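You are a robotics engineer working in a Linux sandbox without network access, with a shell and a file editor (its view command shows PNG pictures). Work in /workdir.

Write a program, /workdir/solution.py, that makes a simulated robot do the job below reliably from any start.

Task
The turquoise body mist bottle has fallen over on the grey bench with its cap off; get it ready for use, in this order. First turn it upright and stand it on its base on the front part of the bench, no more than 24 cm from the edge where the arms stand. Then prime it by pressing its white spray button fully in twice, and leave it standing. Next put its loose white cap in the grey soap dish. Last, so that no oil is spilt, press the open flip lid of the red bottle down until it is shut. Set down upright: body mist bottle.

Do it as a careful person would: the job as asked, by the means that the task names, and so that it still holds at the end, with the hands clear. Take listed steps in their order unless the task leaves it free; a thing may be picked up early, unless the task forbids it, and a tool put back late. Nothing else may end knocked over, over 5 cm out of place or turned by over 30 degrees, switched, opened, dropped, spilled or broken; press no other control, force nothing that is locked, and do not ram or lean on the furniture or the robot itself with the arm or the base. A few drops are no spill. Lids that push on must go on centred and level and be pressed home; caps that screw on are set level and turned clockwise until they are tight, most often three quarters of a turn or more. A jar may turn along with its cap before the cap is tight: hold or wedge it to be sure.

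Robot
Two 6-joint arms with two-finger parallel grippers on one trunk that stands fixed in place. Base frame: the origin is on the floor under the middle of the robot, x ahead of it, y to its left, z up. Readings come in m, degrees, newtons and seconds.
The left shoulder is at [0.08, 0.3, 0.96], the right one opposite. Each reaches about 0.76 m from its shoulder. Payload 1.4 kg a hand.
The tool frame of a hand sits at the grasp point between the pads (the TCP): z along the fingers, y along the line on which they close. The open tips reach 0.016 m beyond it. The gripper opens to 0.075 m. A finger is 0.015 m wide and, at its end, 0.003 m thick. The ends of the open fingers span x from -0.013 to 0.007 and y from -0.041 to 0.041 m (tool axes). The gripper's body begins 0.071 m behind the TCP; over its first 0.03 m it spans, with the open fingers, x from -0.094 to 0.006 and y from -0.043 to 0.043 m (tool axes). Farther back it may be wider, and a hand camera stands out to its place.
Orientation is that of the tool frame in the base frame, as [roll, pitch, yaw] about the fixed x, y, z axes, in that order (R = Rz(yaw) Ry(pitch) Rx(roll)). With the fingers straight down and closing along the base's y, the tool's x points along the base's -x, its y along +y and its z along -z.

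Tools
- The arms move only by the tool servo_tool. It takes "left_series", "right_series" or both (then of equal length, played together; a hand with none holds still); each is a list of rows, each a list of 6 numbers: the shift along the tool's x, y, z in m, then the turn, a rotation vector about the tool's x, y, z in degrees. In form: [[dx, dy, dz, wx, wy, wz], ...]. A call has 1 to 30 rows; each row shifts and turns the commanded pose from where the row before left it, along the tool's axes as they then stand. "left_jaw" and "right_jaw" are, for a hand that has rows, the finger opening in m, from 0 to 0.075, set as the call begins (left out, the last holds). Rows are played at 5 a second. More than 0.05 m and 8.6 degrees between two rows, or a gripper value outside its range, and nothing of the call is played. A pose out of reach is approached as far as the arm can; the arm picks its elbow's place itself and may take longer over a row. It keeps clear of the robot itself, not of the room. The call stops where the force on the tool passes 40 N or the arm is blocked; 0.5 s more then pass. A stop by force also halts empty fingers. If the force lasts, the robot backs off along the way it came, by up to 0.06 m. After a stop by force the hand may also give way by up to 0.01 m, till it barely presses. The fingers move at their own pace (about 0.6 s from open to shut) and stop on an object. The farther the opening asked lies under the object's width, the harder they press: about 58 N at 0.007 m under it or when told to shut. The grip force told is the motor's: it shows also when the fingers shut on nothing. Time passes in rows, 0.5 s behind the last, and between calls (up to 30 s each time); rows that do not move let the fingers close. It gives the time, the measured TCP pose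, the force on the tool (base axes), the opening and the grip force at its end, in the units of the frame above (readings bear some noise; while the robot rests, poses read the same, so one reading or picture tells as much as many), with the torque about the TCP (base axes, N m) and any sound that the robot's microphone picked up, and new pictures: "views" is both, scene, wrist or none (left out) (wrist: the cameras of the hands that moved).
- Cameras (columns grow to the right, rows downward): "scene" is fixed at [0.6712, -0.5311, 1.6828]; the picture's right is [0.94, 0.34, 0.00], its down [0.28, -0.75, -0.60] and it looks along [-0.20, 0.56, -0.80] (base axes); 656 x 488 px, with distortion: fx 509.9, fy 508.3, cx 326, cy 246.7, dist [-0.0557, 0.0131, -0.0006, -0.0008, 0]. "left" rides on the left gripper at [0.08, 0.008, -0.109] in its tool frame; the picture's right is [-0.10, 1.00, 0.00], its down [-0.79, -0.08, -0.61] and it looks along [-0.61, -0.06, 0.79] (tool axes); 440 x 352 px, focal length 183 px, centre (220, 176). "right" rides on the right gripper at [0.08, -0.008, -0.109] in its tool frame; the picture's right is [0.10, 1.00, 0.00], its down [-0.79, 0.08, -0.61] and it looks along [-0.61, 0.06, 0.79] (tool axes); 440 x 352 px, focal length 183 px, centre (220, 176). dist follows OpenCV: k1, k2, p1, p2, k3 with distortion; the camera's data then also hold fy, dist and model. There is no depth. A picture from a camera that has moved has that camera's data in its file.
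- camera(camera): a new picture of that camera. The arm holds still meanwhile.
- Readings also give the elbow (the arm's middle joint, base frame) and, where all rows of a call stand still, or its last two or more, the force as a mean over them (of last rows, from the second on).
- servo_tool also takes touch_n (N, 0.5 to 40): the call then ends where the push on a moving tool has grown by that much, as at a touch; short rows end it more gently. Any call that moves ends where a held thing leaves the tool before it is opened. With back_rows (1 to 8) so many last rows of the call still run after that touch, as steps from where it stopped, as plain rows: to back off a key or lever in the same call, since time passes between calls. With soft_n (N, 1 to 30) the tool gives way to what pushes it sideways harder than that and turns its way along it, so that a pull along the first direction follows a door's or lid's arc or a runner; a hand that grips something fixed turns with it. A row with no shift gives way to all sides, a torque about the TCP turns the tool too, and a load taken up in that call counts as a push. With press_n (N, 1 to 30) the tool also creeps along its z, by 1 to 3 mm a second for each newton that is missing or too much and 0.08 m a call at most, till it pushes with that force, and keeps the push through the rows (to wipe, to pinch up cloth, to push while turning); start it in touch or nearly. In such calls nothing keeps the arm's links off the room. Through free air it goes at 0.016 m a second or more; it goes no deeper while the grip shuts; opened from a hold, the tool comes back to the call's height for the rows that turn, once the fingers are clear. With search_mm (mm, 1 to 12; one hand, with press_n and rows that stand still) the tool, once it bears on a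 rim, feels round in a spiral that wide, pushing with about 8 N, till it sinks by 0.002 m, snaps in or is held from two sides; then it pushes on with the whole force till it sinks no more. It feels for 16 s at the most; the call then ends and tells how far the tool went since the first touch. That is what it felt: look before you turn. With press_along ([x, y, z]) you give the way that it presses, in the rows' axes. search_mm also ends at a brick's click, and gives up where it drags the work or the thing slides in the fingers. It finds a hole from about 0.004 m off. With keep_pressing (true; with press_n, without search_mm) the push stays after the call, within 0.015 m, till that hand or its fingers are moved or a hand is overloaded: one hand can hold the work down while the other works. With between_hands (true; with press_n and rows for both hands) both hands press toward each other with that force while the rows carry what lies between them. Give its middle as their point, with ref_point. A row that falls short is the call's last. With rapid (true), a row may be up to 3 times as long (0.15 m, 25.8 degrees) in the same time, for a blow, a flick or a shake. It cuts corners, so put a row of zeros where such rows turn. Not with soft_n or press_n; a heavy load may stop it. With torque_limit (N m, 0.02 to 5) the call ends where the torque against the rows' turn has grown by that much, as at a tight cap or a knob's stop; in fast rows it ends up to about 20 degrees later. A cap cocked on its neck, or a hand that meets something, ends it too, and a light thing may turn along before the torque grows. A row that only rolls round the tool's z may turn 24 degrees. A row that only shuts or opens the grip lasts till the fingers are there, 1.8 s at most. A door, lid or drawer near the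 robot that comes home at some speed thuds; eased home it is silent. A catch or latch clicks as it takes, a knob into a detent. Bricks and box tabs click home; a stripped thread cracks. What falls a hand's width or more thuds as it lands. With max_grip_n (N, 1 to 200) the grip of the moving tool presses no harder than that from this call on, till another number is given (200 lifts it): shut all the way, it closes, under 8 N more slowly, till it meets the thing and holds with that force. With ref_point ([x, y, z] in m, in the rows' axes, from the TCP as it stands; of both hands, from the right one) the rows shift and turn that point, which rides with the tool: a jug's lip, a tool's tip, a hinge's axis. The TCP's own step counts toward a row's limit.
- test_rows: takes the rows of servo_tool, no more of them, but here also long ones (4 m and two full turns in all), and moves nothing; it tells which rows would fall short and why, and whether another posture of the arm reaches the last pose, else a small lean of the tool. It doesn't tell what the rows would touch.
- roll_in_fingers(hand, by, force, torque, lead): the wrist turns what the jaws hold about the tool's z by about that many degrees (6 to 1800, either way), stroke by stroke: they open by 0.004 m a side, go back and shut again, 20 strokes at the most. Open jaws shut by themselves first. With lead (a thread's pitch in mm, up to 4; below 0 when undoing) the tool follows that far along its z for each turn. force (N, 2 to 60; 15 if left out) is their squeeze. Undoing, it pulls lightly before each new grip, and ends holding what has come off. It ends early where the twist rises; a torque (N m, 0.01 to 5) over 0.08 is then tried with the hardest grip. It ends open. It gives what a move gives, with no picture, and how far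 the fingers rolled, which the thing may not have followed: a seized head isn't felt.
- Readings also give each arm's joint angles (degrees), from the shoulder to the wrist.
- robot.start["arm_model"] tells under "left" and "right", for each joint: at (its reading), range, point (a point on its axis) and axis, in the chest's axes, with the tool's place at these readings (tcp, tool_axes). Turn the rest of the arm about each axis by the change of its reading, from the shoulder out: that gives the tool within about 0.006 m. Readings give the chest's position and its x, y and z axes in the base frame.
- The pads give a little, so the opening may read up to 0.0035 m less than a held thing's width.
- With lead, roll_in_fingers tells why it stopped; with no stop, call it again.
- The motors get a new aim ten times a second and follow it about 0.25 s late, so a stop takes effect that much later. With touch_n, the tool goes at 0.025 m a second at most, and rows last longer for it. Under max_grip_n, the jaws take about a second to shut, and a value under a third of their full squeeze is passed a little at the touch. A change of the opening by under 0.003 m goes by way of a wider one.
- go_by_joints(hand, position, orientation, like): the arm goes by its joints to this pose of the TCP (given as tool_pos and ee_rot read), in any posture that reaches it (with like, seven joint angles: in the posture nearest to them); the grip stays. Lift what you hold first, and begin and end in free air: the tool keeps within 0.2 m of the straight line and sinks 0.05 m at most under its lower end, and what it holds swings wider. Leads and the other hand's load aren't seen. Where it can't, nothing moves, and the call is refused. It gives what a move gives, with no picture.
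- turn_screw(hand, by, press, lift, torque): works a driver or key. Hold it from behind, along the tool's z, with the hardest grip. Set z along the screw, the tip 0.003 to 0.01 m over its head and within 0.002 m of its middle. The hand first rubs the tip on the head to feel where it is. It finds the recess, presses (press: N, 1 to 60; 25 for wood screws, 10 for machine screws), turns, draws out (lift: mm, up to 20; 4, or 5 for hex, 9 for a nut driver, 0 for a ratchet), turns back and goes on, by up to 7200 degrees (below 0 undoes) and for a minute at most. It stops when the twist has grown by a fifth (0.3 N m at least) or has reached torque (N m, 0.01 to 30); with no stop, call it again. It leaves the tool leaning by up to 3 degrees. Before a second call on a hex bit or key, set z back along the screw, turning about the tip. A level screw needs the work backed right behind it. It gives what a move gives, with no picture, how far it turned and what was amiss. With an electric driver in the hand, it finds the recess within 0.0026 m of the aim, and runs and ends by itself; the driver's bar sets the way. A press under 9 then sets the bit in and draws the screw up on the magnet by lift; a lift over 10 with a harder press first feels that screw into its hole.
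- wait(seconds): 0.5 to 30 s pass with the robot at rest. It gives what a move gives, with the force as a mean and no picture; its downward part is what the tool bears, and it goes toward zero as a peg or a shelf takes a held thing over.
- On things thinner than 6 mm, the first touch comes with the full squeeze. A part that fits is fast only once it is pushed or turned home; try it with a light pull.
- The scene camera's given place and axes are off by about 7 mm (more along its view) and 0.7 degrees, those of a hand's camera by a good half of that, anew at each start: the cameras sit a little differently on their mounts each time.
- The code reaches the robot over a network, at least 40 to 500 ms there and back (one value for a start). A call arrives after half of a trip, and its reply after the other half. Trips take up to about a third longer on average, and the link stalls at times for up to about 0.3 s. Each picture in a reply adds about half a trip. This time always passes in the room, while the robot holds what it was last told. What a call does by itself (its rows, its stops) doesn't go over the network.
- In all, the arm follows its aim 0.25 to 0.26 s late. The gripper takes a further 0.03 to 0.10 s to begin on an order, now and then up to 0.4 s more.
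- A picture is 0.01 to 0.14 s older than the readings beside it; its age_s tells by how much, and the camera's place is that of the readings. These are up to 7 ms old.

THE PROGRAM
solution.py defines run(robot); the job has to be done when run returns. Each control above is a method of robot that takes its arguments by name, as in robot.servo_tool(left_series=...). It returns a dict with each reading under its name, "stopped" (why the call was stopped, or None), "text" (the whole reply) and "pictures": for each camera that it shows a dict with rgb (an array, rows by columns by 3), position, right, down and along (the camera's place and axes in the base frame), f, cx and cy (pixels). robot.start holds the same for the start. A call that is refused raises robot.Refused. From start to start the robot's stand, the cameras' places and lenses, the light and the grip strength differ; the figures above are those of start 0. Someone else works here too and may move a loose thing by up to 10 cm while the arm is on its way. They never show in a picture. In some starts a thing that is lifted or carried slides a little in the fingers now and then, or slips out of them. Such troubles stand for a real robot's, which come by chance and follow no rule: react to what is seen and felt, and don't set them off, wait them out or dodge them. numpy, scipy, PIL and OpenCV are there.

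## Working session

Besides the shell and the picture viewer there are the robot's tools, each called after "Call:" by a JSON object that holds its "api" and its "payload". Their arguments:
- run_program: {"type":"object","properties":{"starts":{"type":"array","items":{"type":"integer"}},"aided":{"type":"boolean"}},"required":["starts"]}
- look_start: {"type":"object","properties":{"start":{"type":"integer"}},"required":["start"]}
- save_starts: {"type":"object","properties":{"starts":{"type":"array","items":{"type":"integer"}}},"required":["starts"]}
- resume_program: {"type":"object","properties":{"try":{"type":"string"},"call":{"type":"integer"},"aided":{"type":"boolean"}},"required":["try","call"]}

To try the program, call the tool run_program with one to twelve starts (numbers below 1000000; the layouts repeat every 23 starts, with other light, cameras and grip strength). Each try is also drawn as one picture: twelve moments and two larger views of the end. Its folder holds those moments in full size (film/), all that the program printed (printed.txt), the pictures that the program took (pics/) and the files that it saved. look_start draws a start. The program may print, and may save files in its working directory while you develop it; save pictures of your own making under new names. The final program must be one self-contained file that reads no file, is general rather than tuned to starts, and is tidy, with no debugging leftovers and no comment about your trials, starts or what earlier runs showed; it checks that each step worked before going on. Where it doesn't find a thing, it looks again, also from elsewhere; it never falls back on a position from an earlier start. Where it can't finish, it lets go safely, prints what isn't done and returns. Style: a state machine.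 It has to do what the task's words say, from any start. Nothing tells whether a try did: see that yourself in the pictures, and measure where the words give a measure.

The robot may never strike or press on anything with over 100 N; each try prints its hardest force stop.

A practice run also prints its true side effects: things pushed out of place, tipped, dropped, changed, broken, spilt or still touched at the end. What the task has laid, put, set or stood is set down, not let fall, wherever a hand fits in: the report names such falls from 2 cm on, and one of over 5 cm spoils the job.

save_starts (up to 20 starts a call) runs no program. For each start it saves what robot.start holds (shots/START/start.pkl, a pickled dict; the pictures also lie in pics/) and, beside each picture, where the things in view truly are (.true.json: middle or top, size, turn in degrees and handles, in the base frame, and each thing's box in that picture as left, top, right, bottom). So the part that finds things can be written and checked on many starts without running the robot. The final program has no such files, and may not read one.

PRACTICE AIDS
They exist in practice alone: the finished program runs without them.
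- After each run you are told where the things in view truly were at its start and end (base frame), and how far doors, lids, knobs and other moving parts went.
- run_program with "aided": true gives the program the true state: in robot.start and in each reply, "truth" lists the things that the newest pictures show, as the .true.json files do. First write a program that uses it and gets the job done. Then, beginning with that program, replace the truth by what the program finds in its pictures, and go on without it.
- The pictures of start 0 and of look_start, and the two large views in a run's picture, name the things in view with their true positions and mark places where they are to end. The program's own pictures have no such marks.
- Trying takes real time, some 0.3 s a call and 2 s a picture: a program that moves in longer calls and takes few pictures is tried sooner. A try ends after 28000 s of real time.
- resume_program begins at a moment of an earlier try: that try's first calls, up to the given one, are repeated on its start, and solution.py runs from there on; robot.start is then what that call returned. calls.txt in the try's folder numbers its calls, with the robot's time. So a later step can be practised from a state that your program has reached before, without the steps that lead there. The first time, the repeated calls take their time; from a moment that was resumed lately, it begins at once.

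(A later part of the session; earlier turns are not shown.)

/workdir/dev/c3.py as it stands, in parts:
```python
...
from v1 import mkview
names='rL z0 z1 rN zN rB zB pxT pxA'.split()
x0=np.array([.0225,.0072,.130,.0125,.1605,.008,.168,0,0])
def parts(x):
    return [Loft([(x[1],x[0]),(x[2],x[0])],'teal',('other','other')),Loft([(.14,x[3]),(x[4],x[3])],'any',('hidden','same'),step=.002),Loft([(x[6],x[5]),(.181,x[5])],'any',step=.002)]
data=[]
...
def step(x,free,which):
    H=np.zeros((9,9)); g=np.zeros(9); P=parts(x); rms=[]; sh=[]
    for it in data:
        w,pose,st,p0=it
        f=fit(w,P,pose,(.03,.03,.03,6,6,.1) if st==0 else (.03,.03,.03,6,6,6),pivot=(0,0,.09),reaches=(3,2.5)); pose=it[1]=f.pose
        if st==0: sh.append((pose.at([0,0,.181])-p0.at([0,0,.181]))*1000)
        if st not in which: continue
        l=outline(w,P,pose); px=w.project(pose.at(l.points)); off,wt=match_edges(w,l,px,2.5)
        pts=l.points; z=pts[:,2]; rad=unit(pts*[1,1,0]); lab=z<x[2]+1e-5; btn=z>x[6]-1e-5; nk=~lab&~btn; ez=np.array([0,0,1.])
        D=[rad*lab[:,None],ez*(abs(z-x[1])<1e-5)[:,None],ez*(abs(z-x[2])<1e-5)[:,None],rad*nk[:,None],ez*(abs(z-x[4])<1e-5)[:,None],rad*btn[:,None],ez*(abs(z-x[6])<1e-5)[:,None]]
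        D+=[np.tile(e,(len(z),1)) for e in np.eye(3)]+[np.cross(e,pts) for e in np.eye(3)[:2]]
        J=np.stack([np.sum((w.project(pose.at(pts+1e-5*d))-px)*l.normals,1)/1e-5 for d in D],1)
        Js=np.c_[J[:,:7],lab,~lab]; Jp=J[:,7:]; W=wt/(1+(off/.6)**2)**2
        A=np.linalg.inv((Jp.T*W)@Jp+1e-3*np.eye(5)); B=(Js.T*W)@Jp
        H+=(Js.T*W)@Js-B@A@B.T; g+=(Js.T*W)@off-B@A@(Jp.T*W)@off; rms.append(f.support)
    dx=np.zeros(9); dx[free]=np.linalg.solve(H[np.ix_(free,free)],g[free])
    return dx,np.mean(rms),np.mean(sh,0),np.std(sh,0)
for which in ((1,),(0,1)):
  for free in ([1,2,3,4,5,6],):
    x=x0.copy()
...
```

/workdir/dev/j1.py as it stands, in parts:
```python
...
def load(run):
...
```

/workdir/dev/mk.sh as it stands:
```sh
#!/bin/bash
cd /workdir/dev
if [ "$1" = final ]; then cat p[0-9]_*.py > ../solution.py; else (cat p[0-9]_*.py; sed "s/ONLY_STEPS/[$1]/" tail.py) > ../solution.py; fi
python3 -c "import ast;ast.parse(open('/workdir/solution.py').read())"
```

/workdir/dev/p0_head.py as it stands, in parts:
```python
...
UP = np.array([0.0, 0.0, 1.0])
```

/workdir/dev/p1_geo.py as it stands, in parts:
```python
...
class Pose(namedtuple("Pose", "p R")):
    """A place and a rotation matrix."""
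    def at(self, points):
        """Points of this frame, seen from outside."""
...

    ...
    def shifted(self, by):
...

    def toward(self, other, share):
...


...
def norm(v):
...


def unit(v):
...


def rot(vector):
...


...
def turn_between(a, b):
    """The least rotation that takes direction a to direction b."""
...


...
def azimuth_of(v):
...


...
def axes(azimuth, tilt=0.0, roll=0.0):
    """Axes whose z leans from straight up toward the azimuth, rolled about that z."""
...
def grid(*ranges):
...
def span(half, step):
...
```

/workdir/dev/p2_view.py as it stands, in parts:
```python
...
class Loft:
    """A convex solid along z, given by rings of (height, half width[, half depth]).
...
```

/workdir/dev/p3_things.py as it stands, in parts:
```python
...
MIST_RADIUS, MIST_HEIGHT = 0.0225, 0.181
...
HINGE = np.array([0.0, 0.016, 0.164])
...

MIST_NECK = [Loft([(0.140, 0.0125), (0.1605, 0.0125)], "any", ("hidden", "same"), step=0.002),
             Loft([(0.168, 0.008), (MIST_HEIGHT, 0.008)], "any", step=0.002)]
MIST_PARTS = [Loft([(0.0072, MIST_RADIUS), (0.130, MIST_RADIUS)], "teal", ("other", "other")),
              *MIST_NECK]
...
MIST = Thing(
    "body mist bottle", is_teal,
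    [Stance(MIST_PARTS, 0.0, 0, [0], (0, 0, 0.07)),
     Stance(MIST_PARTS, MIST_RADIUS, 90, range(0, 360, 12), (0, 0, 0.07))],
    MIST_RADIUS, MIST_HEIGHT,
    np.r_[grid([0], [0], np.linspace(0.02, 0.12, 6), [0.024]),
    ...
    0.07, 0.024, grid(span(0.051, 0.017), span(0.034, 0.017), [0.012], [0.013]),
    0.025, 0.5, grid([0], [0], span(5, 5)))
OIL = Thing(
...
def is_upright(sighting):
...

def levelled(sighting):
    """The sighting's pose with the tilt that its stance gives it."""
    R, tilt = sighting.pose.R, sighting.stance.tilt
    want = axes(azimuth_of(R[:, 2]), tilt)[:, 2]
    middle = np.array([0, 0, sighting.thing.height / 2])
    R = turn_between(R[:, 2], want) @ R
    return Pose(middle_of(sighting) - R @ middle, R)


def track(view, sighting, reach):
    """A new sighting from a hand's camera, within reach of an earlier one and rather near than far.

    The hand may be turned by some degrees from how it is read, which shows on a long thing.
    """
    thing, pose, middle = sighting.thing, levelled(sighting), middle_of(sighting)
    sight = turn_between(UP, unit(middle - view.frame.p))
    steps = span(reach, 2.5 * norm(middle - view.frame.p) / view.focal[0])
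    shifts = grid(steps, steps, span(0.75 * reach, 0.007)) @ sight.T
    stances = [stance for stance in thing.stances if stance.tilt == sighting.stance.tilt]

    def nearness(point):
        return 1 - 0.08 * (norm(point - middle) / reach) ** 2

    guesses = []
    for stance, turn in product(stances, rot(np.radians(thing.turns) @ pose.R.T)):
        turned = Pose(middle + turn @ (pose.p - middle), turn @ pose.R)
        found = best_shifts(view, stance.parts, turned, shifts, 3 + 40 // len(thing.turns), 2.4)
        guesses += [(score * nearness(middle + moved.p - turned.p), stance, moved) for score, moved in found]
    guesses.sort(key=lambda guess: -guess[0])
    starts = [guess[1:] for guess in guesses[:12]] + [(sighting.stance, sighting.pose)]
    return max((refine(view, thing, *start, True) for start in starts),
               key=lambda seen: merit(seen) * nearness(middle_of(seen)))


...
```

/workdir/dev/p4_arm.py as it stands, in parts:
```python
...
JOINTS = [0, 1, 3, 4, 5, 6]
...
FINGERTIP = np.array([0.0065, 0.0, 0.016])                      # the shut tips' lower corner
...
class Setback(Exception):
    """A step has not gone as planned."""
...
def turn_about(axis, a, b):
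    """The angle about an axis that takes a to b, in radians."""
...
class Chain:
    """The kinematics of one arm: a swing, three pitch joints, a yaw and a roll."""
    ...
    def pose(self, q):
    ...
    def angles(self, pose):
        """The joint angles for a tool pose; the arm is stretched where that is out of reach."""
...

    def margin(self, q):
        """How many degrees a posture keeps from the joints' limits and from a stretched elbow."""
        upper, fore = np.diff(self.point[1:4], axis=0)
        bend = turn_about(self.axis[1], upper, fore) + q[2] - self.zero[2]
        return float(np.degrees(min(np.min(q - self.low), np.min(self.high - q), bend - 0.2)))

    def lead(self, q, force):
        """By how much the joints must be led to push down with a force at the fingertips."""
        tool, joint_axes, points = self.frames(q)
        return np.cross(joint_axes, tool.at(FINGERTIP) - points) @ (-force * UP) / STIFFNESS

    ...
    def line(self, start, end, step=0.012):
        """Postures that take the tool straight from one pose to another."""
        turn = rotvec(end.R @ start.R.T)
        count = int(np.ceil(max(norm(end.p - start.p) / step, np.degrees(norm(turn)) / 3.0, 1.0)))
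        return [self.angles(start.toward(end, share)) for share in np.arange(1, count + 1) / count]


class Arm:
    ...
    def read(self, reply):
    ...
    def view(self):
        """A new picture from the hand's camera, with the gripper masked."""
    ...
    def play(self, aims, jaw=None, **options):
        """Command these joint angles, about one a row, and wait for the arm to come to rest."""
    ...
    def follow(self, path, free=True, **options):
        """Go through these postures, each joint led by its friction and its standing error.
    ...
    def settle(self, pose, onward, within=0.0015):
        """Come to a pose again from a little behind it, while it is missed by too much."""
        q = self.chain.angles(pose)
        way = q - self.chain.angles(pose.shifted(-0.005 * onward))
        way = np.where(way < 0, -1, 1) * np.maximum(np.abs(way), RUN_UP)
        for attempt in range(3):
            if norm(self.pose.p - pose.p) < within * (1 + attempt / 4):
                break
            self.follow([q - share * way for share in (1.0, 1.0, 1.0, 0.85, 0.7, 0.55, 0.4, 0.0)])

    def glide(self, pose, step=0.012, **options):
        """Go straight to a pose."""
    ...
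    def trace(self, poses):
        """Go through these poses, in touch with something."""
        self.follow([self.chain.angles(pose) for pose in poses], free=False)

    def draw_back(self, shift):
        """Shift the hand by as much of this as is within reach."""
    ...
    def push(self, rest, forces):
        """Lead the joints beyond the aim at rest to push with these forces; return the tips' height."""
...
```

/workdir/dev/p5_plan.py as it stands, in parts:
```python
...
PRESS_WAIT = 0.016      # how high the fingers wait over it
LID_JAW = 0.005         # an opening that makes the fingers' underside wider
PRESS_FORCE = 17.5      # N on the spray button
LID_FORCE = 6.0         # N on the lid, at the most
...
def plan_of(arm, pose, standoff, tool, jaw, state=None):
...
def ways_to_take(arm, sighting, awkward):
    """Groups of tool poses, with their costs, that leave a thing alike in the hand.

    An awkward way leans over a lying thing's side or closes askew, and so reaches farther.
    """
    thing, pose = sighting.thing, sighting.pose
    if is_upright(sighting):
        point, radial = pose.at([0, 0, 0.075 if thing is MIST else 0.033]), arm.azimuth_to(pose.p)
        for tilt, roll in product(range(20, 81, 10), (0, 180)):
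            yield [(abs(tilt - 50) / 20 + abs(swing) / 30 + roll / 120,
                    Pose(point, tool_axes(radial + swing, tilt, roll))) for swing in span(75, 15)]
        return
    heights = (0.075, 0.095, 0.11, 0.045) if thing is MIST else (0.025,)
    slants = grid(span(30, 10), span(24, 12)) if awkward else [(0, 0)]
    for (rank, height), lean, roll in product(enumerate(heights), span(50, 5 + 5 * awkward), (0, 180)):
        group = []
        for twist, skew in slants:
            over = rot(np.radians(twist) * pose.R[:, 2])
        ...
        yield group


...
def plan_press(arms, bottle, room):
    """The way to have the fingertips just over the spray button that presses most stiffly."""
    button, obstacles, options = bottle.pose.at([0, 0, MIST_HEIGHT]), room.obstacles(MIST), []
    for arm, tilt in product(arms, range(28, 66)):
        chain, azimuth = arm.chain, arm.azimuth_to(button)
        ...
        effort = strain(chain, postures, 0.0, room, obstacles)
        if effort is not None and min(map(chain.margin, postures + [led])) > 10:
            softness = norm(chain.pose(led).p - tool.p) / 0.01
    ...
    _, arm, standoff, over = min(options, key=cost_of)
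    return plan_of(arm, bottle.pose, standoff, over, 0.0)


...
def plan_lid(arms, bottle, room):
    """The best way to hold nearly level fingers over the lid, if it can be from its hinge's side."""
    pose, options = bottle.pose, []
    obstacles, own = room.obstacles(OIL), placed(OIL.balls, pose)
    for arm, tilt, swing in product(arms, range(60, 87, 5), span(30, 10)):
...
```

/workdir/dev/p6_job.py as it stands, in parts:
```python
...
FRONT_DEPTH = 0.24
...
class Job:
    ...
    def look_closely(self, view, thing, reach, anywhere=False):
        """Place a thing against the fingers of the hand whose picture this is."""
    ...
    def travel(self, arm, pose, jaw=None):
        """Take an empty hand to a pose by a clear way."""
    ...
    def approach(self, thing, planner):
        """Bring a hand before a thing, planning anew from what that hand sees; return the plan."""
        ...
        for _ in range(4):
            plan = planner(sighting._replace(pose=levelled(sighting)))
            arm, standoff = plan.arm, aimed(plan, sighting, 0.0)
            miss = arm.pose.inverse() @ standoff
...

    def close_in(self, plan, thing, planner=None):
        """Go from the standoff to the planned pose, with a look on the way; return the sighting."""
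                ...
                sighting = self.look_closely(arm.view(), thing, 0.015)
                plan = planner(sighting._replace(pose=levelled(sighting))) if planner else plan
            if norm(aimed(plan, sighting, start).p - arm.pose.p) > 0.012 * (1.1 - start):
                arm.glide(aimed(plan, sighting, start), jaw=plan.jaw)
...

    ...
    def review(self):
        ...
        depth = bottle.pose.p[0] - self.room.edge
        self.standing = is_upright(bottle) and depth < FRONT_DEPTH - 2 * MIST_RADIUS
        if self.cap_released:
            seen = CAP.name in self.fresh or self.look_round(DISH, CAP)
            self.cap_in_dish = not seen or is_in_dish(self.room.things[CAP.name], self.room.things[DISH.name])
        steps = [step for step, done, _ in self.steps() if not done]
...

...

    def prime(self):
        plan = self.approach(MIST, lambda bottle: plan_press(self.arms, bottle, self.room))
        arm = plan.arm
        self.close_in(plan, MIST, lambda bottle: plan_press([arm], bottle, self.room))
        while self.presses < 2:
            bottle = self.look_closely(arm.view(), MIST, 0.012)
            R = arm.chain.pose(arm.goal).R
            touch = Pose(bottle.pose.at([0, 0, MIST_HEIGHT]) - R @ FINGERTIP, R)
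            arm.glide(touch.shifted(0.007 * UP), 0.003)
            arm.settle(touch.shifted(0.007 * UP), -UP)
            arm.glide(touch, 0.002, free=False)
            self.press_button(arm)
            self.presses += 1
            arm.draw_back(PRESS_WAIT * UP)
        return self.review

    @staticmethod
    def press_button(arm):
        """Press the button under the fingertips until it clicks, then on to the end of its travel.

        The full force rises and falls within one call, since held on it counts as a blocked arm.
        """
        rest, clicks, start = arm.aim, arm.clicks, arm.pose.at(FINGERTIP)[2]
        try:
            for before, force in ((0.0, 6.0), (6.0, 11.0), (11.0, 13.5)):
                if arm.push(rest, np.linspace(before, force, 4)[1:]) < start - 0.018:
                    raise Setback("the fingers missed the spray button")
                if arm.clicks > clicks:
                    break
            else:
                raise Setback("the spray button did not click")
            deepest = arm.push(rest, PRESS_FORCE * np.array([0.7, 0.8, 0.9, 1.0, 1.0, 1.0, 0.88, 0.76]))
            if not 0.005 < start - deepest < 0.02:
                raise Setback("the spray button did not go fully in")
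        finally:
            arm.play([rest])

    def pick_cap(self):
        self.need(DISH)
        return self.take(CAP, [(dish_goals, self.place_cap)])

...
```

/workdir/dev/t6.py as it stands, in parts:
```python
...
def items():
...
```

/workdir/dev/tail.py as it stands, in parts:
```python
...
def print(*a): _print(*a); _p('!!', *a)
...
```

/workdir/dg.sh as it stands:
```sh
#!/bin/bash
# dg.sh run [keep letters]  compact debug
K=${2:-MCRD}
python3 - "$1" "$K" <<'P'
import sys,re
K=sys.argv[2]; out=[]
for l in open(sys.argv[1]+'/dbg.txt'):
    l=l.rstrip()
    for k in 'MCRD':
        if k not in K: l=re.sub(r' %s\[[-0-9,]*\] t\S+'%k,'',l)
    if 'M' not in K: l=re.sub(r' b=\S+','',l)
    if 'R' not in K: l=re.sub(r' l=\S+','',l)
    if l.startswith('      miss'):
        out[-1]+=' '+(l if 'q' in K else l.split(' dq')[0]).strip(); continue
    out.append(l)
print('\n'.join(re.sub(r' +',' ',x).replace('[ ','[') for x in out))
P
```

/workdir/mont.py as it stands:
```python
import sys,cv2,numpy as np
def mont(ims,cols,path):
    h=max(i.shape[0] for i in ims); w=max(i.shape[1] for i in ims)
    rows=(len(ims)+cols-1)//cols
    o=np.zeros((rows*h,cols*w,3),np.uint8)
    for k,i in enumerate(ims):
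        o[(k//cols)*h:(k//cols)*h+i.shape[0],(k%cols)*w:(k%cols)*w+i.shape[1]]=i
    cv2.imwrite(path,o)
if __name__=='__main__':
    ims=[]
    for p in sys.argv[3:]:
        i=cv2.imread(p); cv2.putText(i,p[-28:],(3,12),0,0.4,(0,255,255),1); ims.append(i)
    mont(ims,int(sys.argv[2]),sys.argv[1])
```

View /workdir/tmp/a.png

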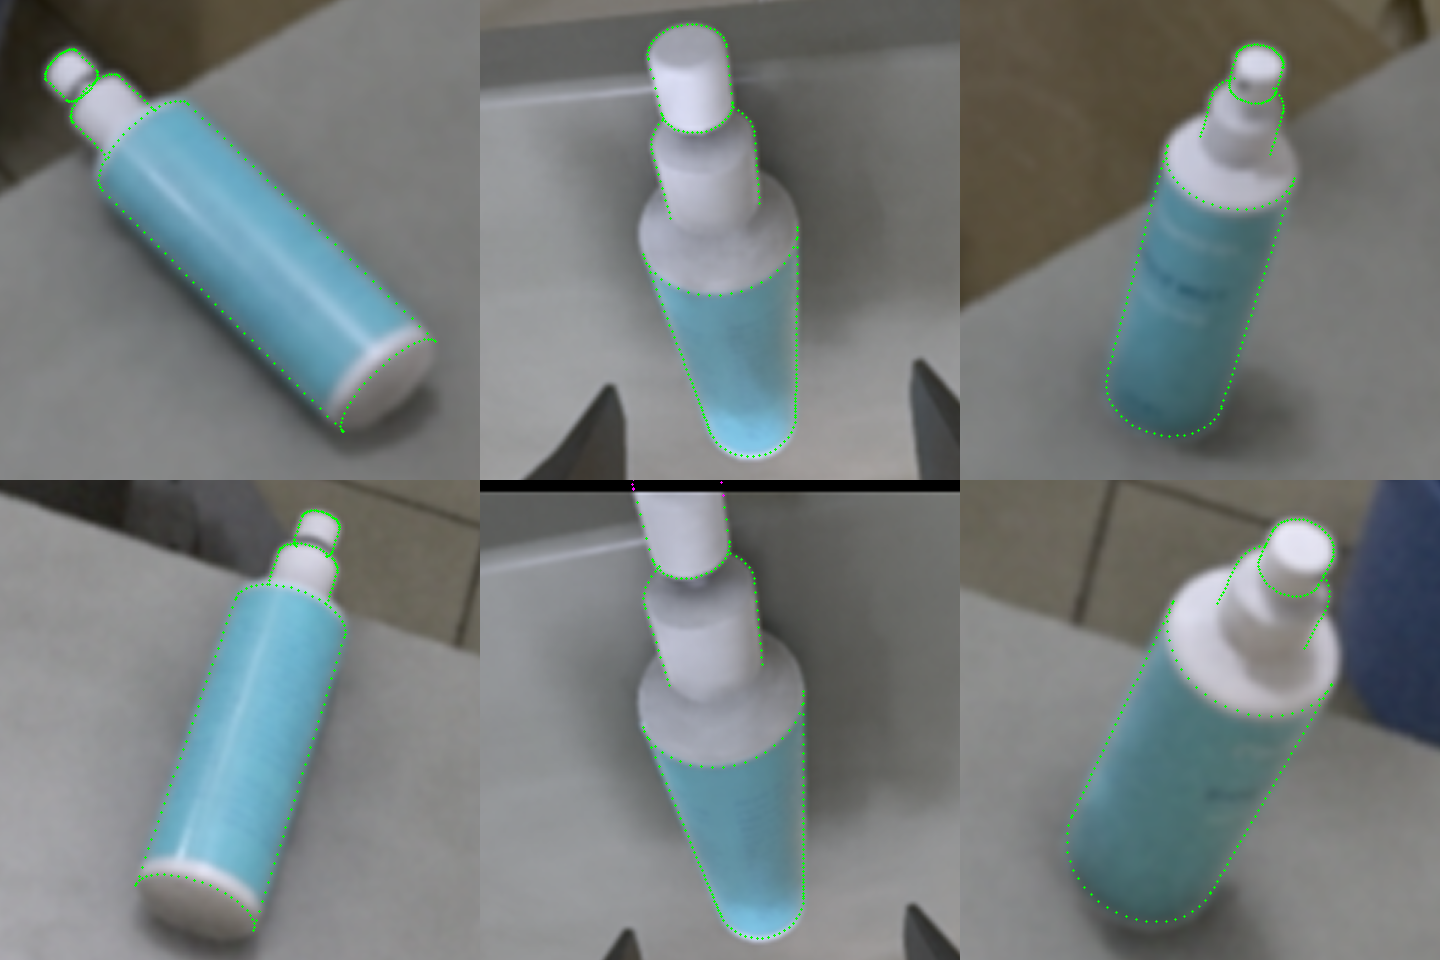

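```bash
cd /workdir/dev; python3 - <<'E'
s=open('c3.py').read()
s=s.replace("names='rL z0","names='rL r0").replace("x0=np.array([.0225,.0072,.130,.0125,.1605,.008,.168,0,0])","x0=np.array([.0225,.0225,.132,.0122,.1605,.008,.169,0,0])").replace("Loft([(x[1],x[0]),(x[2],x[0])]","Loft([(.0072,x[1]),(x[2],x[0])]")
s=s.replace("D=[rad*lab[:,None],ez*(abs(z-x[1])<1e-5)[:,None],","u=(z-.0072)/(x[2]-.0072); D=[rad*(lab*u)[:,None],rad*(lab*(1-u))[:,None],").replace("for free in ([1,2,3,4,5,6],)","for free in ([1,2,3,4,5,6],[0,1,2,3,4,5,6])").replace("for which in ((1,),(0,1))","for which in ((0,1),)")
open('c4.py','w').write(s)
E
python3 c4.py
```

```text
(0, 1) {'rL': 22.5, 'r0': 22.15, 'z1': 132.02, 'rN': 12.25, 'zN': 160.71, 'rB': 8.0, 'zB': 169.03} sup 0.736 button shift [-4.7  0.3  2.2] [0.7 0.5 0.4]
   with px bias [ 0.   -0.14 -0.41  0.13 -0.08  0.11 -0.11  0.12 -0.14]
(0, 1) {'rL': 20.78, 'r0': 21.49, 'z1': 135.44, 'rN': 11.24, 'zN': 161.94, 'rB': 7.29, 'zB': 170.25} sup 0.730 button shift [-17.9   1.1   9.6] [2.2 1.9 1.9]
   with px bias [ 0.07 -0.04 -0.36  0.15 -0.11  0.12 -0.12  0.07 -0.15]
```

```bash
cd /workdir; ./dg.sh runs/019_start4 q | grep "_prime" | sed -n 4,30p | sed 's/_prime\///; s/g0.0 | //' | cut -c1-190
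```

```text
 40 t106 approach/travel l n24 [546.7 254. 1095. ] miss [-1.8 -0.2 -5. ] dq [0.06 0.22 0.29 0.5 0.09 0.27] bias [0.08 -0.21 -0.23 0.21 -0.14 0.09]
 42 t110 close_in/glide l n7 [556.9 248. 1083.5] miss [-0.6 0.7 1.4] dq [-0.13 -0.57 0.73 -0.56 -0.11 0.2 ] bias [0.15 0.1 -0.63 0.52 -0.08 0.09]
 43 t112 close_in/glide l n8 [574.7 245.3 1063. ] miss [-1.5 -0.1 0.3] dq [-0.03 -0.41 0.58 -0.12 -0.13 0.21] bias [0.15 0.33 -0.95 0.59 -0.08 0.09]
 45 t116 close_in/glide l n9 [596.5 243.6 1046. ] miss [-0.5 -0.9 -3.3] dq [-0.04 0.54 -0.44 0.5 -0.48 -0.11] bias [0.15 0.03 -0.71 0.31 -0.08 0.09]
 47 t119 glide l n9 [593.4 244.8 1049. ] miss [0.1 -2.6 8.8] dq [0.2 -1.04 0.32 -0.68 -0.24 0.08] bias [-0.03 0.97 -0.99 0.93 -0.08 0.02]
 48 t122 settle l n12 [594.7 247.3 1038.1] miss [1.4 -0.1 -2.1] dq [-0.09 0.7 -0.8 0.3 -0.29 0.01] bias [0.02 0.58 -0.55 0.76 0.08 0.01]
 49 t125 settle l n12 [594.3 247.4 1038.2] miss [1. -0. -2.] dq [-0.03 0.98 -1.42 0.84 -0.05 0.06] bias [0.04 0.04 0.23 0.3 0.11 -0.02]
 50 t128 settle l n12 [592.3 247.5 1038. ] miss [-1. 0.1 -2.2] dq [0.03 0.19 -0.01 0.32 0.05 -0.21] bias [0.02 -0.06 0.23 0.12 0.09 0.09]
 51 t130 glide l n6 [594.5 246.7 1037.2] miss [1.2 -0.7 1. ] dq [0.05 0.57 -1.18 0.51 -0. 0.13] bias [0.02 -0.06 0.23 0.12 0.09 0.09]
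 52 t133 glide l n9 [596.9 246.8 1036.2] miss [3.6 -0.6 9. ] dq [0.01 -0.29 -0.86 -0.55 -0.03 0.1 ] bias [0.02 -0.06 0.23 0.12 0.09 0.09]
 55 t136 glide l n8 [593.7 247.8 1037.7] miss [0.4 0.4 -1.5] dq [0.04 0.1 0.15 -0.15 0.29 0.11] bias [0.02 -0.06 0.23 0.12 0.09 0.09]
 56 t138 draw_back l n6 [596.1 247.4 1047.3] miss [-0.2 0.3 0.1] dq [-0.02 0.98 -1.99 1.31 0.13 0.31] bias [0.03 -0.6 1.33 -0.6 0.09 0.09]
 58 t140 glide l n6 [595.1 244.1 1049.8] miss [-0. -1. -2.8] dq [-0.02 -0.92 2.42 -1.4 -0.33 0.23] bias [0.04 -0.09 -0. 0.17 0.09 0.09]
 59 t144 settle l n14 [593.9 244.8 1060.5] miss [-1.2 -0.3 7.9] dq [0.06 0.25 -2.24 1.29 0.11 0.13] bias [-0.02 -0.32 2.01 -0.99 -0.01 -0.03]
 60 t148 settle l n14 [594.7 244.6 1055.6] miss [-0.4 -0.5 3. ] dq [-0.02 -2.39 4.14 -2.65 -0.27 -0.09] bias [-0.01 0.99 -0.26 0.47 0.14 0.02]
 61 t151 settle l n15 [595.8 244.7 1048.2] miss [0.7 -0.4 -4.4] dq [0.01 0.04 0.88 -0.52 -0.03 0.1 ] bias [-0.01 0.97 -0.75 0.76 0.15 -0.03]
 62 t153 glide l n6 [594.8 244.7 1047.2] miss [-0.3 -0.4 -1.4] dq [0.03 0.61 -0.96 0.75 -0.02 0.11] bias [-0.01 0.97 -0.75 0.76 0.15 -0.03]
 63 t156 glide l n9 [591.7 245.2 1040.3] miss [-3.4 0.1 0.7] dq [0. 0.08 -0.65 1.27 -0.04 0.09] bias [-0.01 0.97 -0.75 0.76 0.15 -0.03]
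 66 t159 glide l n8 [598.6 244.5 1042. ] miss [3.5 -0.6 -9.6] dq [0.06 2.04 -1.78 0.64 0.14 0.06] bias [-0.01 0.97 -0.75 0.76 0.15 -0.03]
 68 t162 glide l n6 [590.9 245.3 1051.9] miss [-0.2 -0.2 2.1] dq [0.08 -0.3 0.16 -0.16 0.21 0.15] bias [-0.01 1.14 -0.84 0.84 0.15 -0.03]
 69 t165 settle l n13 [589.9 244.9 1040.2] miss [-1.2 -0.6 -9.6] dq [0.17 0.42 1.02 -0.04 0.28 -0.02] bias [-0.17 0.76 -1.76 0.88 -0.1 -0.01]
 70 t169 settle l n13 [592. 244.7 1051. ] miss [0.9 -0.8 1.2] dq [-0.02 0.66 -1.45 0.69 -0.39 -0.25] bias [-0.15 0.39 -0.96 0.5 0.12 0.13]
 71 t170 glide l n6 [591.4 245.5 1048.8] miss [0.3 -0. 3. ] dq [0.04 0.42 -1.4 0.78 0.21 0.28] bias [-0.15 0.39 -0.96 0.5 0.12 0.13]
 72 t173 glide l n9 [591.2 245.5 1040.7] miss [0.1 -0. 3.9] dq [0.01 0.55 -1.85 1.21 0.09 0.25] bias [-0.15 0.39 -0.96 0.5 0.12 0.13]
 75 t176 glide l n8 [591. 245.6 1046.7] miss [-0.1 0.1 -2.1] dq [0.03 0.41 -0.4 0.38 0.12 0.03] bias [-0.15 0.39 -0.96 0.5 0.12 0.13]
 77 t180 glide l n7 [583.6 246.1 1039.3] miss [0.1 -0.1 -6.8] dq [0.05 0.98 -0.5 0.63 0.13 0.05] bias [-0.15 -0.49 -0.51 -0.06 0.12 0.13]
 78 t183 settle l n12 [584.5 245.8 1052.7] miss [1. -0.4 6.6] dq [0.03 -0.13 -0.97 0.2 0.07 0.34] bias [-0.18 -0.37 0.37 -0.24 0.05 -0.18]
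```

```bash
cd /workdir/dev; cat > t11.py <<'E'
from dv import *
for run in sys.argv[1:]:
    L,V,st,*_=pickle.load(open(f'../runs/{run}/log.pkl','rb')); print(run); ch=Chain(st,'left'); c=0
    def P(r,s): return Pose(np.array(r[s+'_tool_pos']),Rotation.from_euler('xyz',r[s+'_ee_rot'],degrees=True).as_matrix())
    for n,where,name,k,r,T in L:
        if name=='servo_tool' and 'left_series' in k and 'prime' in where and 'park' not in where:
            c+=1
            if c%2 and c<16:
                q=ch.angles(P(r,'left')); j=np.array(r['left_joint angles'])[JOINTS]
                print(' ',n,'margin %.1f'%ch.margin(q),'read',j,'model-read',(np.degrees(q)-j).round(2),'fk err',((ch.pose(np.radians(j)).p-P(r,'left').p)*1000).round(1))
m=st['arm_model']['left']; print({k:np.array(v).round(4).tolist() for k,v in m.items() if k in('at','point','axis')})
E
python3 t11.py 019_start4 018_start7 019_start5
```

```text
019_start4
  32 margin 42.4 read [ 5.3 17.2 68.3 45.4 90.   0. ] model-read [ 0.    0.04 -0.13  0.18  0.08  0.07] fk err [ 0.2 -0.2 -0. ]
  35 margin 20.2 read [ 6.  34.5 45.6 61.  90.1  0.4] model-read [-0.03  0.02 -0.14  0.12 -0.06 -0.1 ] fk err [ 0.1 -0.2 -0.4]
  42 margin 33.5 read [ 6.  24.5 58.9 53.1 90.2  0.5] model-read [-0.04  0.06 -0.16  0.09 -0.04 -0.01] fk err [-0.1 -0.2 -0.3]
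  45 margin 1.0 read [ 5.9 47.5 25.9 70.2 89.7  0. ] model-read [-0.03 -0.13  0.28 -0.15 -0.06  0.06] fk err [ 0.1 -0.1  0.1]
  48 margin 12.4 read [ 5.5 42.5 37.4 63.3 89.6 -0.1] model-read [ 0.01 -0.17  0.2  -0.03  0.05  0.03] fk err [ 0.5 -0.1 -0.4]
  50 margin 13.2 read [ 5.6 42.  38.1 63.4 90.  -0.3] model-read [ 0.03 -0.18  0.29 -0.11 -0.02  0.01] fk err [ 0.4  0.3 -0.1]
  52 margin 19.3 read [ 5.6 39.1 44.6 57.5 90.   0.1] model-read [ 0.01  0.06 -0.11  0.15 -0.09 -0.09] fk err [0.3 0.3 0.2]
  56 margin 2.3 read [ 5.7 46.8 27.1 69.6 90.4  0.4] model-read [-0.03 -0.26  0.41 -0.24 -0.02 -0.02] fk err [ 0.1 -0.2 -0.5]
018_start7
  33 margin 43.5 read [ 3.3 17.7 68.6 43.8 90.3  0.1] model-read [-0.01 -0.05  0.09 -0.04  0.08 -0.04] fk err [ 0.1 -0.3  0.1]
  36 margin 31.8 read [ 5.9 27.3 57.  47.3 90.4  0.6] model-read [ 0.05  0.    0.05 -0.06  0.04 -0.04] fk err [-0.1  0.3  0.2]
  40 margin 18.9 read [ 6.  38.3 44.1 54.  90.3  0.7] model-read [ 0.04 -0.01  0.07 -0.07 -0.04 -0.02] fk err [-0.   0.5  0.2]
  42 margin 20.1 read [ 6.1 37.3 45.5 53.2 90.5  0.5] model-read [ 0.    0.11 -0.22  0.11 -0.    0.  ] fk err [-0.2  0.1 -0.2]
  44 margin 22.5 read [ 6.1 36.9 47.7 52.1 90.4  0.8] model-read [-0.04 -0.06  0.01 -0.05  0.03 -0.03] fk err [-0.1 -0.5 -0.6]
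  46 margin 23.1 read [ 6.1 37.1 48.2 52.5 90.4  0.8] model-read [ 0.03 -0.07  0.14 -0.07  0.07  0.04] fk err [0.2 0.1 0.1]
  48 margin 13.9 read [ 6.2 39.1 39.1 56.8 90.9  1.1] model-read [ 0.06 -0.02  0.02 -0.1   0.01  0.  ] fk err [-0.2  0.6 -0.3]
  51 margin 23.9 read [ 6.  36.  49.2 49.8 90.3  0.6] model-read [-0.    0.07 -0.05 -0.03  0.04  0.04] fk err [-0.3 -0.1  0.2]
019_start5
  34 margin 30.0 read [-4.2 17.1 62.5 58.1 89.9 -0.3] model-read [ 0.05 -0.08  0.18 -0.09 -0.   -0.02] fk err [0.2 0.4 0.3]
  38 margin 7.1 read [-3.7 40.4 32.  77.2 89.8 -0.6] model-read [-0.02 -0.13  0.29 -0.16 -0.06 -0.01] fk err [0.1 0.  0.2]
  41 margin 15.0 read [-3.8 36.9 40.4 73.  89.7 -0.9] model-read [-0.   -0.03 -0.    0.03  0.05 -0.05] fk err [ 0.2 -0.2 -0.2]
  43 margin 21.0 read [-3.8 33.3 48.2 67.2 89.6 -0.6] model-read [-0.03 -0.13  0.34 -0.21 -0.03 -0.1 ] fk err [ 0.2 -0.2  0.6]
  47 margin 8.9 read [-3.8 39.4 33.7 76.6 89.7 -0.4] model-read [-0.01 -0.25  0.43 -0.28 -0.01  0.05] fk err [ 0.1 -0.  -0.2]
  50 margin 16.2 read [-3.6 34.9 43.3 71.9 89.6 -0.4] model-read [-0.05 -0.13  0.26 -0.12 -0.02  0.02] fk err [ 0.3 -0.3  0.1]
  52 margin 21.0 read [-3.6 32.5 49.4 67.1 89.6 -0.4] model-read [ 0.01 -0.13  0.23 -0.09 -0.05 -0.02] fk err [0.3 0.2 0.1]
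  56 margin 10.0 read [-3.7 38.6 34.9 75.8 89.5 -1.1] model-read [ 0.02 -0.12  0.31 -0.19 -0.   -0.08] fk err [0.  0.2 0.4]
{'at': [0.21, 26.65, 0.0, 93.27, 59.87, 90.5, -0.23], 'point': [[0.06, 0.3, -0.0409], [0.08, 0.2999, 0.0], [0.08, 0.2999, 0.0], [0.1984, 0.2995, 0.236], [0.4407, 0.2986, 0.1658], [0.4805, 0.2984, 0.0919], [0.4411, 0.2989, 0.0565]], 'axis': [[0.0, 0.0, -1.0], [0.0037, 1.0, 0.0], [0.0, 0.0, 0.0], [0.0037, 1.0, 0.0], [0.0037, 1.0, 0.0], [1.0, -0.0037, 0.0037], [-0.0037, -0.0087, 1.0]]}
```

```bash
cd /workdir/dev; python3 - <<'E'
def sub(f,*pairs):
    s=open(f).read()
    for a,b in pairs:
        assert s.count(a)==1,(f,a,s.count(a))
        s=s.replace(a,b)
    open(f,'w').write(s)
open('ed.py','w').write('''def sub(f,*pairs):
    s=open(f).read()
    for a,b in pairs:
        assert s.count(a)==1,(f,a,s.count(a))
        s=s.replace(a,b)
    open(f,'w').write(s)
def between(f,a,b,new):
    s=open(f).read(); i=s.index(a); j=s.index(b,i) if b else len(s)
    open(f,'w').write(s[:i]+new+s[j:])
''')
from ed import *
sub('p3_things.py',
('(0.140, 0.0125), (0.1605, 0.0125)','(0.140, 0.0122), (0.1607, 0.0122)'),
('(0.168, 0.008), (MIST_HEIGHT','(0.169, 0.008), (MIST_HEIGHT'),
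('[(0.0072, MIST_RADIUS), (0.130, MIST_RADIUS)]','[(0.0072, 0.0222), (0.132, MIST_RADIUS)]'),
('    0.025, 0.5, grid([0], [0], span(5, 5)))','    0.025, 0.46, grid([0], [0], span(5, 5)))'))
between('p3_things.py','def levelled','def track(','''def levelled(sighting, height=None):
    """The sighting's pose with the tilt that its stance gives it, turned about this height or its middle."""
    R, tilt = sighting.pose.R, sighting.stance.tilt
    want = axes(azimuth_of(R[:, 2]), tilt)[:, 2]
    pivot = (height or sighting.thing.height / 2) * UP
    R = turn_between(R[:, 2], want) @ R
    return Pose(sighting.pose.at(pivot) - R @ pivot, R)


''')
between('p4_arm.py','    def margin(self','    def lead(self','''    def slack(self, q):
        """How many degrees a posture keeps from a stretched elbow."""
        upper, fore = np.diff(self.point[1:4], axis=0)
        return float(np.degrees(turn_about(self.axis[1], upper, fore) + q[2] - self.zero[2] - 0.2))

    def margin(self, q):
        """How many degrees a posture keeps from the joints' limits and from a stretched elbow."""
        return min(float(np.degrees(np.minimum(q - self.low, self.high - q).min())), self.slack(q))

    def eased(self, pose):
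        """The joint angles for a pose, with the hand leant outward about its tips if that is too far."""
        tip, sideways, options = pose.at(FINGERTIP), unit(np.cross(pose.p - self.point[0], UP)), []
        for lean in np.radians(np.arange(0, 10.1, 0.25)):
            R = rot(lean * sideways) @ pose.R
            options.append(self.angles(Pose(tip - R @ FINGERTIP, R)))
            if self.slack(options[-1]) > 9:
                break
        return max(options, key=self.slack)

''')
sub('p4_arm.py',
('return [self.angles(start.toward(end, share))','return [self.eased(start.toward(end, share))'),
('''        q = self.chain.angles(pose)
        way = q - self.chain.angles(pose.shifted(-0.005 * onward))
''','''        q = self.chain.eased(pose)
        pose = self.chain.pose(q)
        way = q - self.chain.angles(pose.shifted(-0.005 * onward))
'''),
('self.follow([self.chain.angles(pose) for pose in poses], free=False)','self.follow([self.chain.eased(pose) for pose in poses], free=False)'))
sub('p5_plan.py',
('PRESS_FORCE = 17.5 ','PRESS_FORCE = 20.0 '),
('''    thing, pose = sighting.thing, sighting.pose
    for (goals_for''','''    thing, pose = sighting.thing, levelled(sighting)
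    sighting = sighting._replace(pose=pose)
    for (goals_for'''),
('''    button, obstacles, options = bottle.pose.at([0, 0, MIST_HEIGHT]), room.obstacles(MIST), []
''','''    pose = levelled(bottle, MIST_HEIGHT)
    button, obstacles, options = pose.at(MIST_HEIGHT * UP), room.obstacles(MIST), []
'''),
('postures + [led])) > 10:','postures + [led])) > 12:'),
('return plan_of(arm, bottle.pose, standoff, over, 0.0)','return plan_of(arm, pose, standoff, over, 0.0)'),
('    pose, options = bottle.pose, []\n','    pose, options = levelled(bottle, HINGE[2]), []\n'))
sub('p6_job.py',
('plan = planner(sighting._replace(pose=levelled(sighting)))\n','plan = planner(sighting)\n'),
('def close_in(self, plan, thing, planner=None):','def close_in(self, plan, thing):'),
('                plan = planner(sighting._replace(pose=levelled(sighting))) if planner else plan\n',''),
('''        self.standing = is_upright(bottle) and depth < FRONT_DEPTH - 2 * MIST_RADIUS
''','''        self.standing = is_upright(bottle) and depth < FRONT_DEPTH - 2 * MIST_RADIUS
        if not self.standing:
            self.presses = 0
'''))
between('p6_job.py','    def prime(self)','    def pick_cap','''    def prime(self):
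        plan = self.approach(MIST, lambda bottle: plan_press(self.arms, bottle, self.room))
        self.close_in(plan, MIST)
        arm, misses = plan.arm, 0
        while self.presses < 2:
            if self.touch_button(arm):
                self.press_button(arm)
                self.presses += 1
            elif (misses := misses + 1) > 2:
                raise Setback("the fingers do not come down on the middle of the spray button")
            arm.draw_back(PRESS_WAIT * UP)
        arm.draw_back(0.01 * UP - 0.04 * arm.pose.R[:, 2])
        return self.review

    def touch_button(self, arm):
        """Lay the fingertips on the button; tell whether they are near enough to its middle."""
        button = self.look_closely(arm.view(), MIST, 0.012).pose.at(MIST_HEIGHT * UP)
        R = arm.chain.pose(arm.goal).R
        touch = Pose(button - R @ FINGERTIP, R)
        arm.glide(touch.shifted(0.007 * UP), 0.003)
        arm.settle(touch.shifted(0.007 * UP), -UP)
        arm.glide(touch, 0.002, free=False)
        return norm((arm.pose.at(FINGERTIP) - button)[:2]) < 0.0025

    @staticmethod
    def press_button(arm):
        """Press the button under the fingertips until it clicks, then on to the end of its travel.

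        The full force rises and falls within one call, as a call that ends so hard counts as blocked.
        """
        rest, clicks, start = arm.aim, arm.clicks, arm.pose.at(FINGERTIP)[2]
        try:
            for before, force in ((0.0, 6.0), (6.0, 11.0), (11.0, 13.5)):
                if arm.push(rest, np.linspace(before, force, 4)[1:]) < start - 0.018:
                    raise Setback("the fingers missed the spray button")
                if arm.clicks > clicks:
                    break
            stroke = np.array([0.7, 0.8, 0.9, 1.0, 1.0, 1.0, 1.0, 0.87, 0.75, 0.66])
            depth = start - arm.push(rest, PRESS_FORCE * stroke)
            if arm.clicks == clicks or not 0.005 < depth < 0.022:
                raise Setback("the spray button did not go fully in")
        finally:
            arm.play([rest])

''')
E
./mk.sh
```

```text
(no output)
```

Call:
{"api": "run_program", "payload": {"starts": [3,4,7], "aided": true}}

```text
start 3: the program ran to its end; ended at 258 s after 109 calls; force stops 0; side effects: none; picture: runs/020_start3/film.png
truly, at the start (base frame, m): body mist bottle middle [0.549, 0.18, 0.872], turned -90.0 degrees; bench front top [0.598, -0.05, 0.85], turned -180.0 degrees; body mist spray button middle [0.456, 0.18, 0.872], slid to -0.0 (shut 0.0, open 0.005); spray cap middle [0.57, -0.16, 0.874], turned -180.0 degrees; soap dish middle [0.67, -0.25, 0.862], turned -180.0 degrees; hair oil flip lid middle [0.67, -0.047, 1.031], turned to 60.0 degrees (shut 0.0, open 150.0); soap sliver middle [0.67, -0.25, 0.863], turned -174.0 degrees; hair oil bottle middle [0.67, -0.06, 0.932], turned 0.0 degrees; top bench drawer middle [0.727, 0.452, 0.729], slid to -0.0 (shut 0.0, open 0.475); rolled towel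 middle [0.619, -0.385, 0.513], turned -87.0 degrees
truly, at the end (base frame, m): body mist bottle middle [0.536, 0.296, 0.931], turned 36.0 degrees; bench front top [0.598, -0.05, 0.85], turned -180.0 degrees; body mist spray button middle [0.536, 0.296, 1.024], slid to -0.0 (shut 0.0, open 0.005); spray cap middle [0.68, -0.253, 0.89], turned 163.0 degrees; soap dish middle [0.67, -0.25, 0.862], turned 180.0 degrees; hair oil flip lid middle [0.67, -0.06, 1.02], turned to -0.0 degrees (shut 0.0, open 150.0); soap sliver middle [0.673, -0.25, 0.863], turned -174.0 degrees; hair oil bottle middle [0.67, -0.06, 0.932], turned 0.0 degrees
truly, parts that move: body mist spray button slides from 0 (shut) to 5 (open) mm: -0 at the start, -0 to 4.7 on the way, -0 at the end; hair oil flip lid turns from 0 (shut) to 150 (open) degrees: 60 at the start, -0 to 60 on the way, -0 at the end; top bench drawer slides from 0 (shut) to 475 (open) mm: -0 at the start, -0 to -0 on the way, -0 at the end; second bench drawer slides from 0 (shut) to 475 (open) mm: 0 at the start, 0 to 0 on the way, 0 at the end; conditioner pump slides from 0 (shut) to 14 (open) mm: -0 at the start, -0 to -0 on the way, -0 at the end; left bench cupboard door turns from 0 (shut) to 108 (open) degrees: 0 at the start, 0 to 0 on the way, 0 at the end
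stand_mist: the left arm was stopped: stopped in row 10 (left hand): the held thing left the tool; the commanded pose is now the measured one
The job is done.

start 4: the program ran to its end; ended at 251 s after 103 calls; force stops 0; side effects: none; picture: runs/020_start4/film.png
truly, at the start (base frame, m): body mist bottle middle [0.599, 0.23, 0.872], turned -90.0 degrees; bench front top [0.648, 0.0, 0.85], turned -180.0 degrees; body mist spray button middle [0.506, 0.23, 0.872], slid to -0.0 (shut 0.0, open 0.005); spray cap middle [0.62, -0.11, 0.874], turned -180.0 degrees; soap dish middle [0.72, -0.2, 0.862], turned -180.0 degrees; hair oil flip lid middle [0.72, 0.003, 1.031], turned to 60.0 degrees (shut 0.0, open 150.0); soap sliver middle [0.72, -0.2, 0.863], turned -174.0 degrees; hair oil bottle middle [0.72, -0.01, 0.932], turned 0.0 degrees
truly, at the end (base frame, m): body mist bottle middle [0.589, 0.265, 0.931], turned 140.0 degrees; bench front top [0.648, 0.0, 0.85], turned -180.0 degrees; body mist spray button middle [0.589, 0.265, 1.024], slid to -0.0 (shut 0.0, open 0.005); spray cap middle [0.728, -0.203, 0.89], turned -171.0 degrees; soap dish middle [0.72, -0.2, 0.862], turned 180.0 degrees; hair oil flip lid middle [0.72, -0.011, 1.02], turned to -0.0 degrees (shut 0.0, open 150.0); soap sliver middle [0.722, -0.199, 0.863], turned -174.0 degrees
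truly, parts that move: body mist spray button slides from 0 (shut) to 5 (open) mm: -0 at the start, -0 to 5 on the way, -0 at the end; hair oil flip lid turns from 0 (shut) to 150 (open) degrees: 60 at the start, -0 to 60 on the way, -0 at the end; top bench drawer slides from 0 (shut) to 475 (open) mm: -0 at the start, -0 to -0 on the way, -0 at the end; second bench drawer slides from 0 (shut) to 475 (open) mm: 0 at the start, 0 to 0 on the way, 0 at the end; conditioner pump slides from 0 (shut) to 14 (open) mm: -0 at the start, -0 to -0 on the way, -0 at the end; left bench cupboard door turns from 0 (shut) to 108 (open) degrees: 0 at the start, 0 to 0 on the way, 0 at the end
The job is done.

start 7: the program ran to its end; ended at 263 s after 105 calls; force stops 0; side effects: none; picture: runs/020_start7/film.png
truly, at the start (base frame, m): body mist bottle middle [0.599, 0.23, 0.872], turned -90.0 degrees; bench front top [0.648, 0.0, 0.85], turned -180.0 degrees; body mist spray button middle [0.506, 0.23, 0.872], slid to -0.0 (shut 0.0, open 0.005); spray cap middle [0.62, -0.11, 0.874], turned -180.0 degrees; soap dish middle [0.72, -0.2, 0.862], turned -180.0 degrees; hair oil flip lid middle [0.72, 0.003, 1.031], turned to 60.0 degrees (shut 0.0, open 150.0); soap sliver middle [0.72, -0.2, 0.863], turned -174.0 degrees; hair oil bottle middle [0.72, -0.01, 0.932], turned 0.0 degrees
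truly, at the end (base frame, m): body mist bottle middle [0.593, 0.272, 0.931], turned 10.0 degrees; bench front top [0.648, 0.0, 0.85], turned -180.0 degrees; body mist spray button middle [0.593, 0.272, 1.024], slid to -0.0 (shut 0.0, open 0.005); spray cap middle [0.73, -0.2, 0.889], turned 180.0 degrees; soap dish middle [0.72, -0.2, 0.862], turned -180.0 degrees; hair oil flip lid middle [0.72, -0.01, 1.02], turned to -0.0 degrees (shut 0.0, open 150.0); soap sliver middle [0.72, -0.2, 0.863], turned -174.0 degrees
truly, parts that move: body mist spray button slides from 0 (shut) to 5 (open) mm: -0 at the start, -0 to 4.5 on the way, -0 at the end; hair oil flip lid turns from 0 (shut) to 150 (open) degrees: 60 at the start, -0 to 60 on the way, -0 at the end; top bench drawer slides from 0 (shut) to 475 (open) mm: -0 at the start, -0 to -0 on the way, -0 at the end; second bench drawer slides from 0 (shut) to 475 (open) mm: 0 at the start, 0 to 0 on the way, 0 at the end; conditioner pump slides from 0 (shut) to 14 (open) mm: -0 at the start, -0 to -0 on the way, -0 at the end
The job is done.
```

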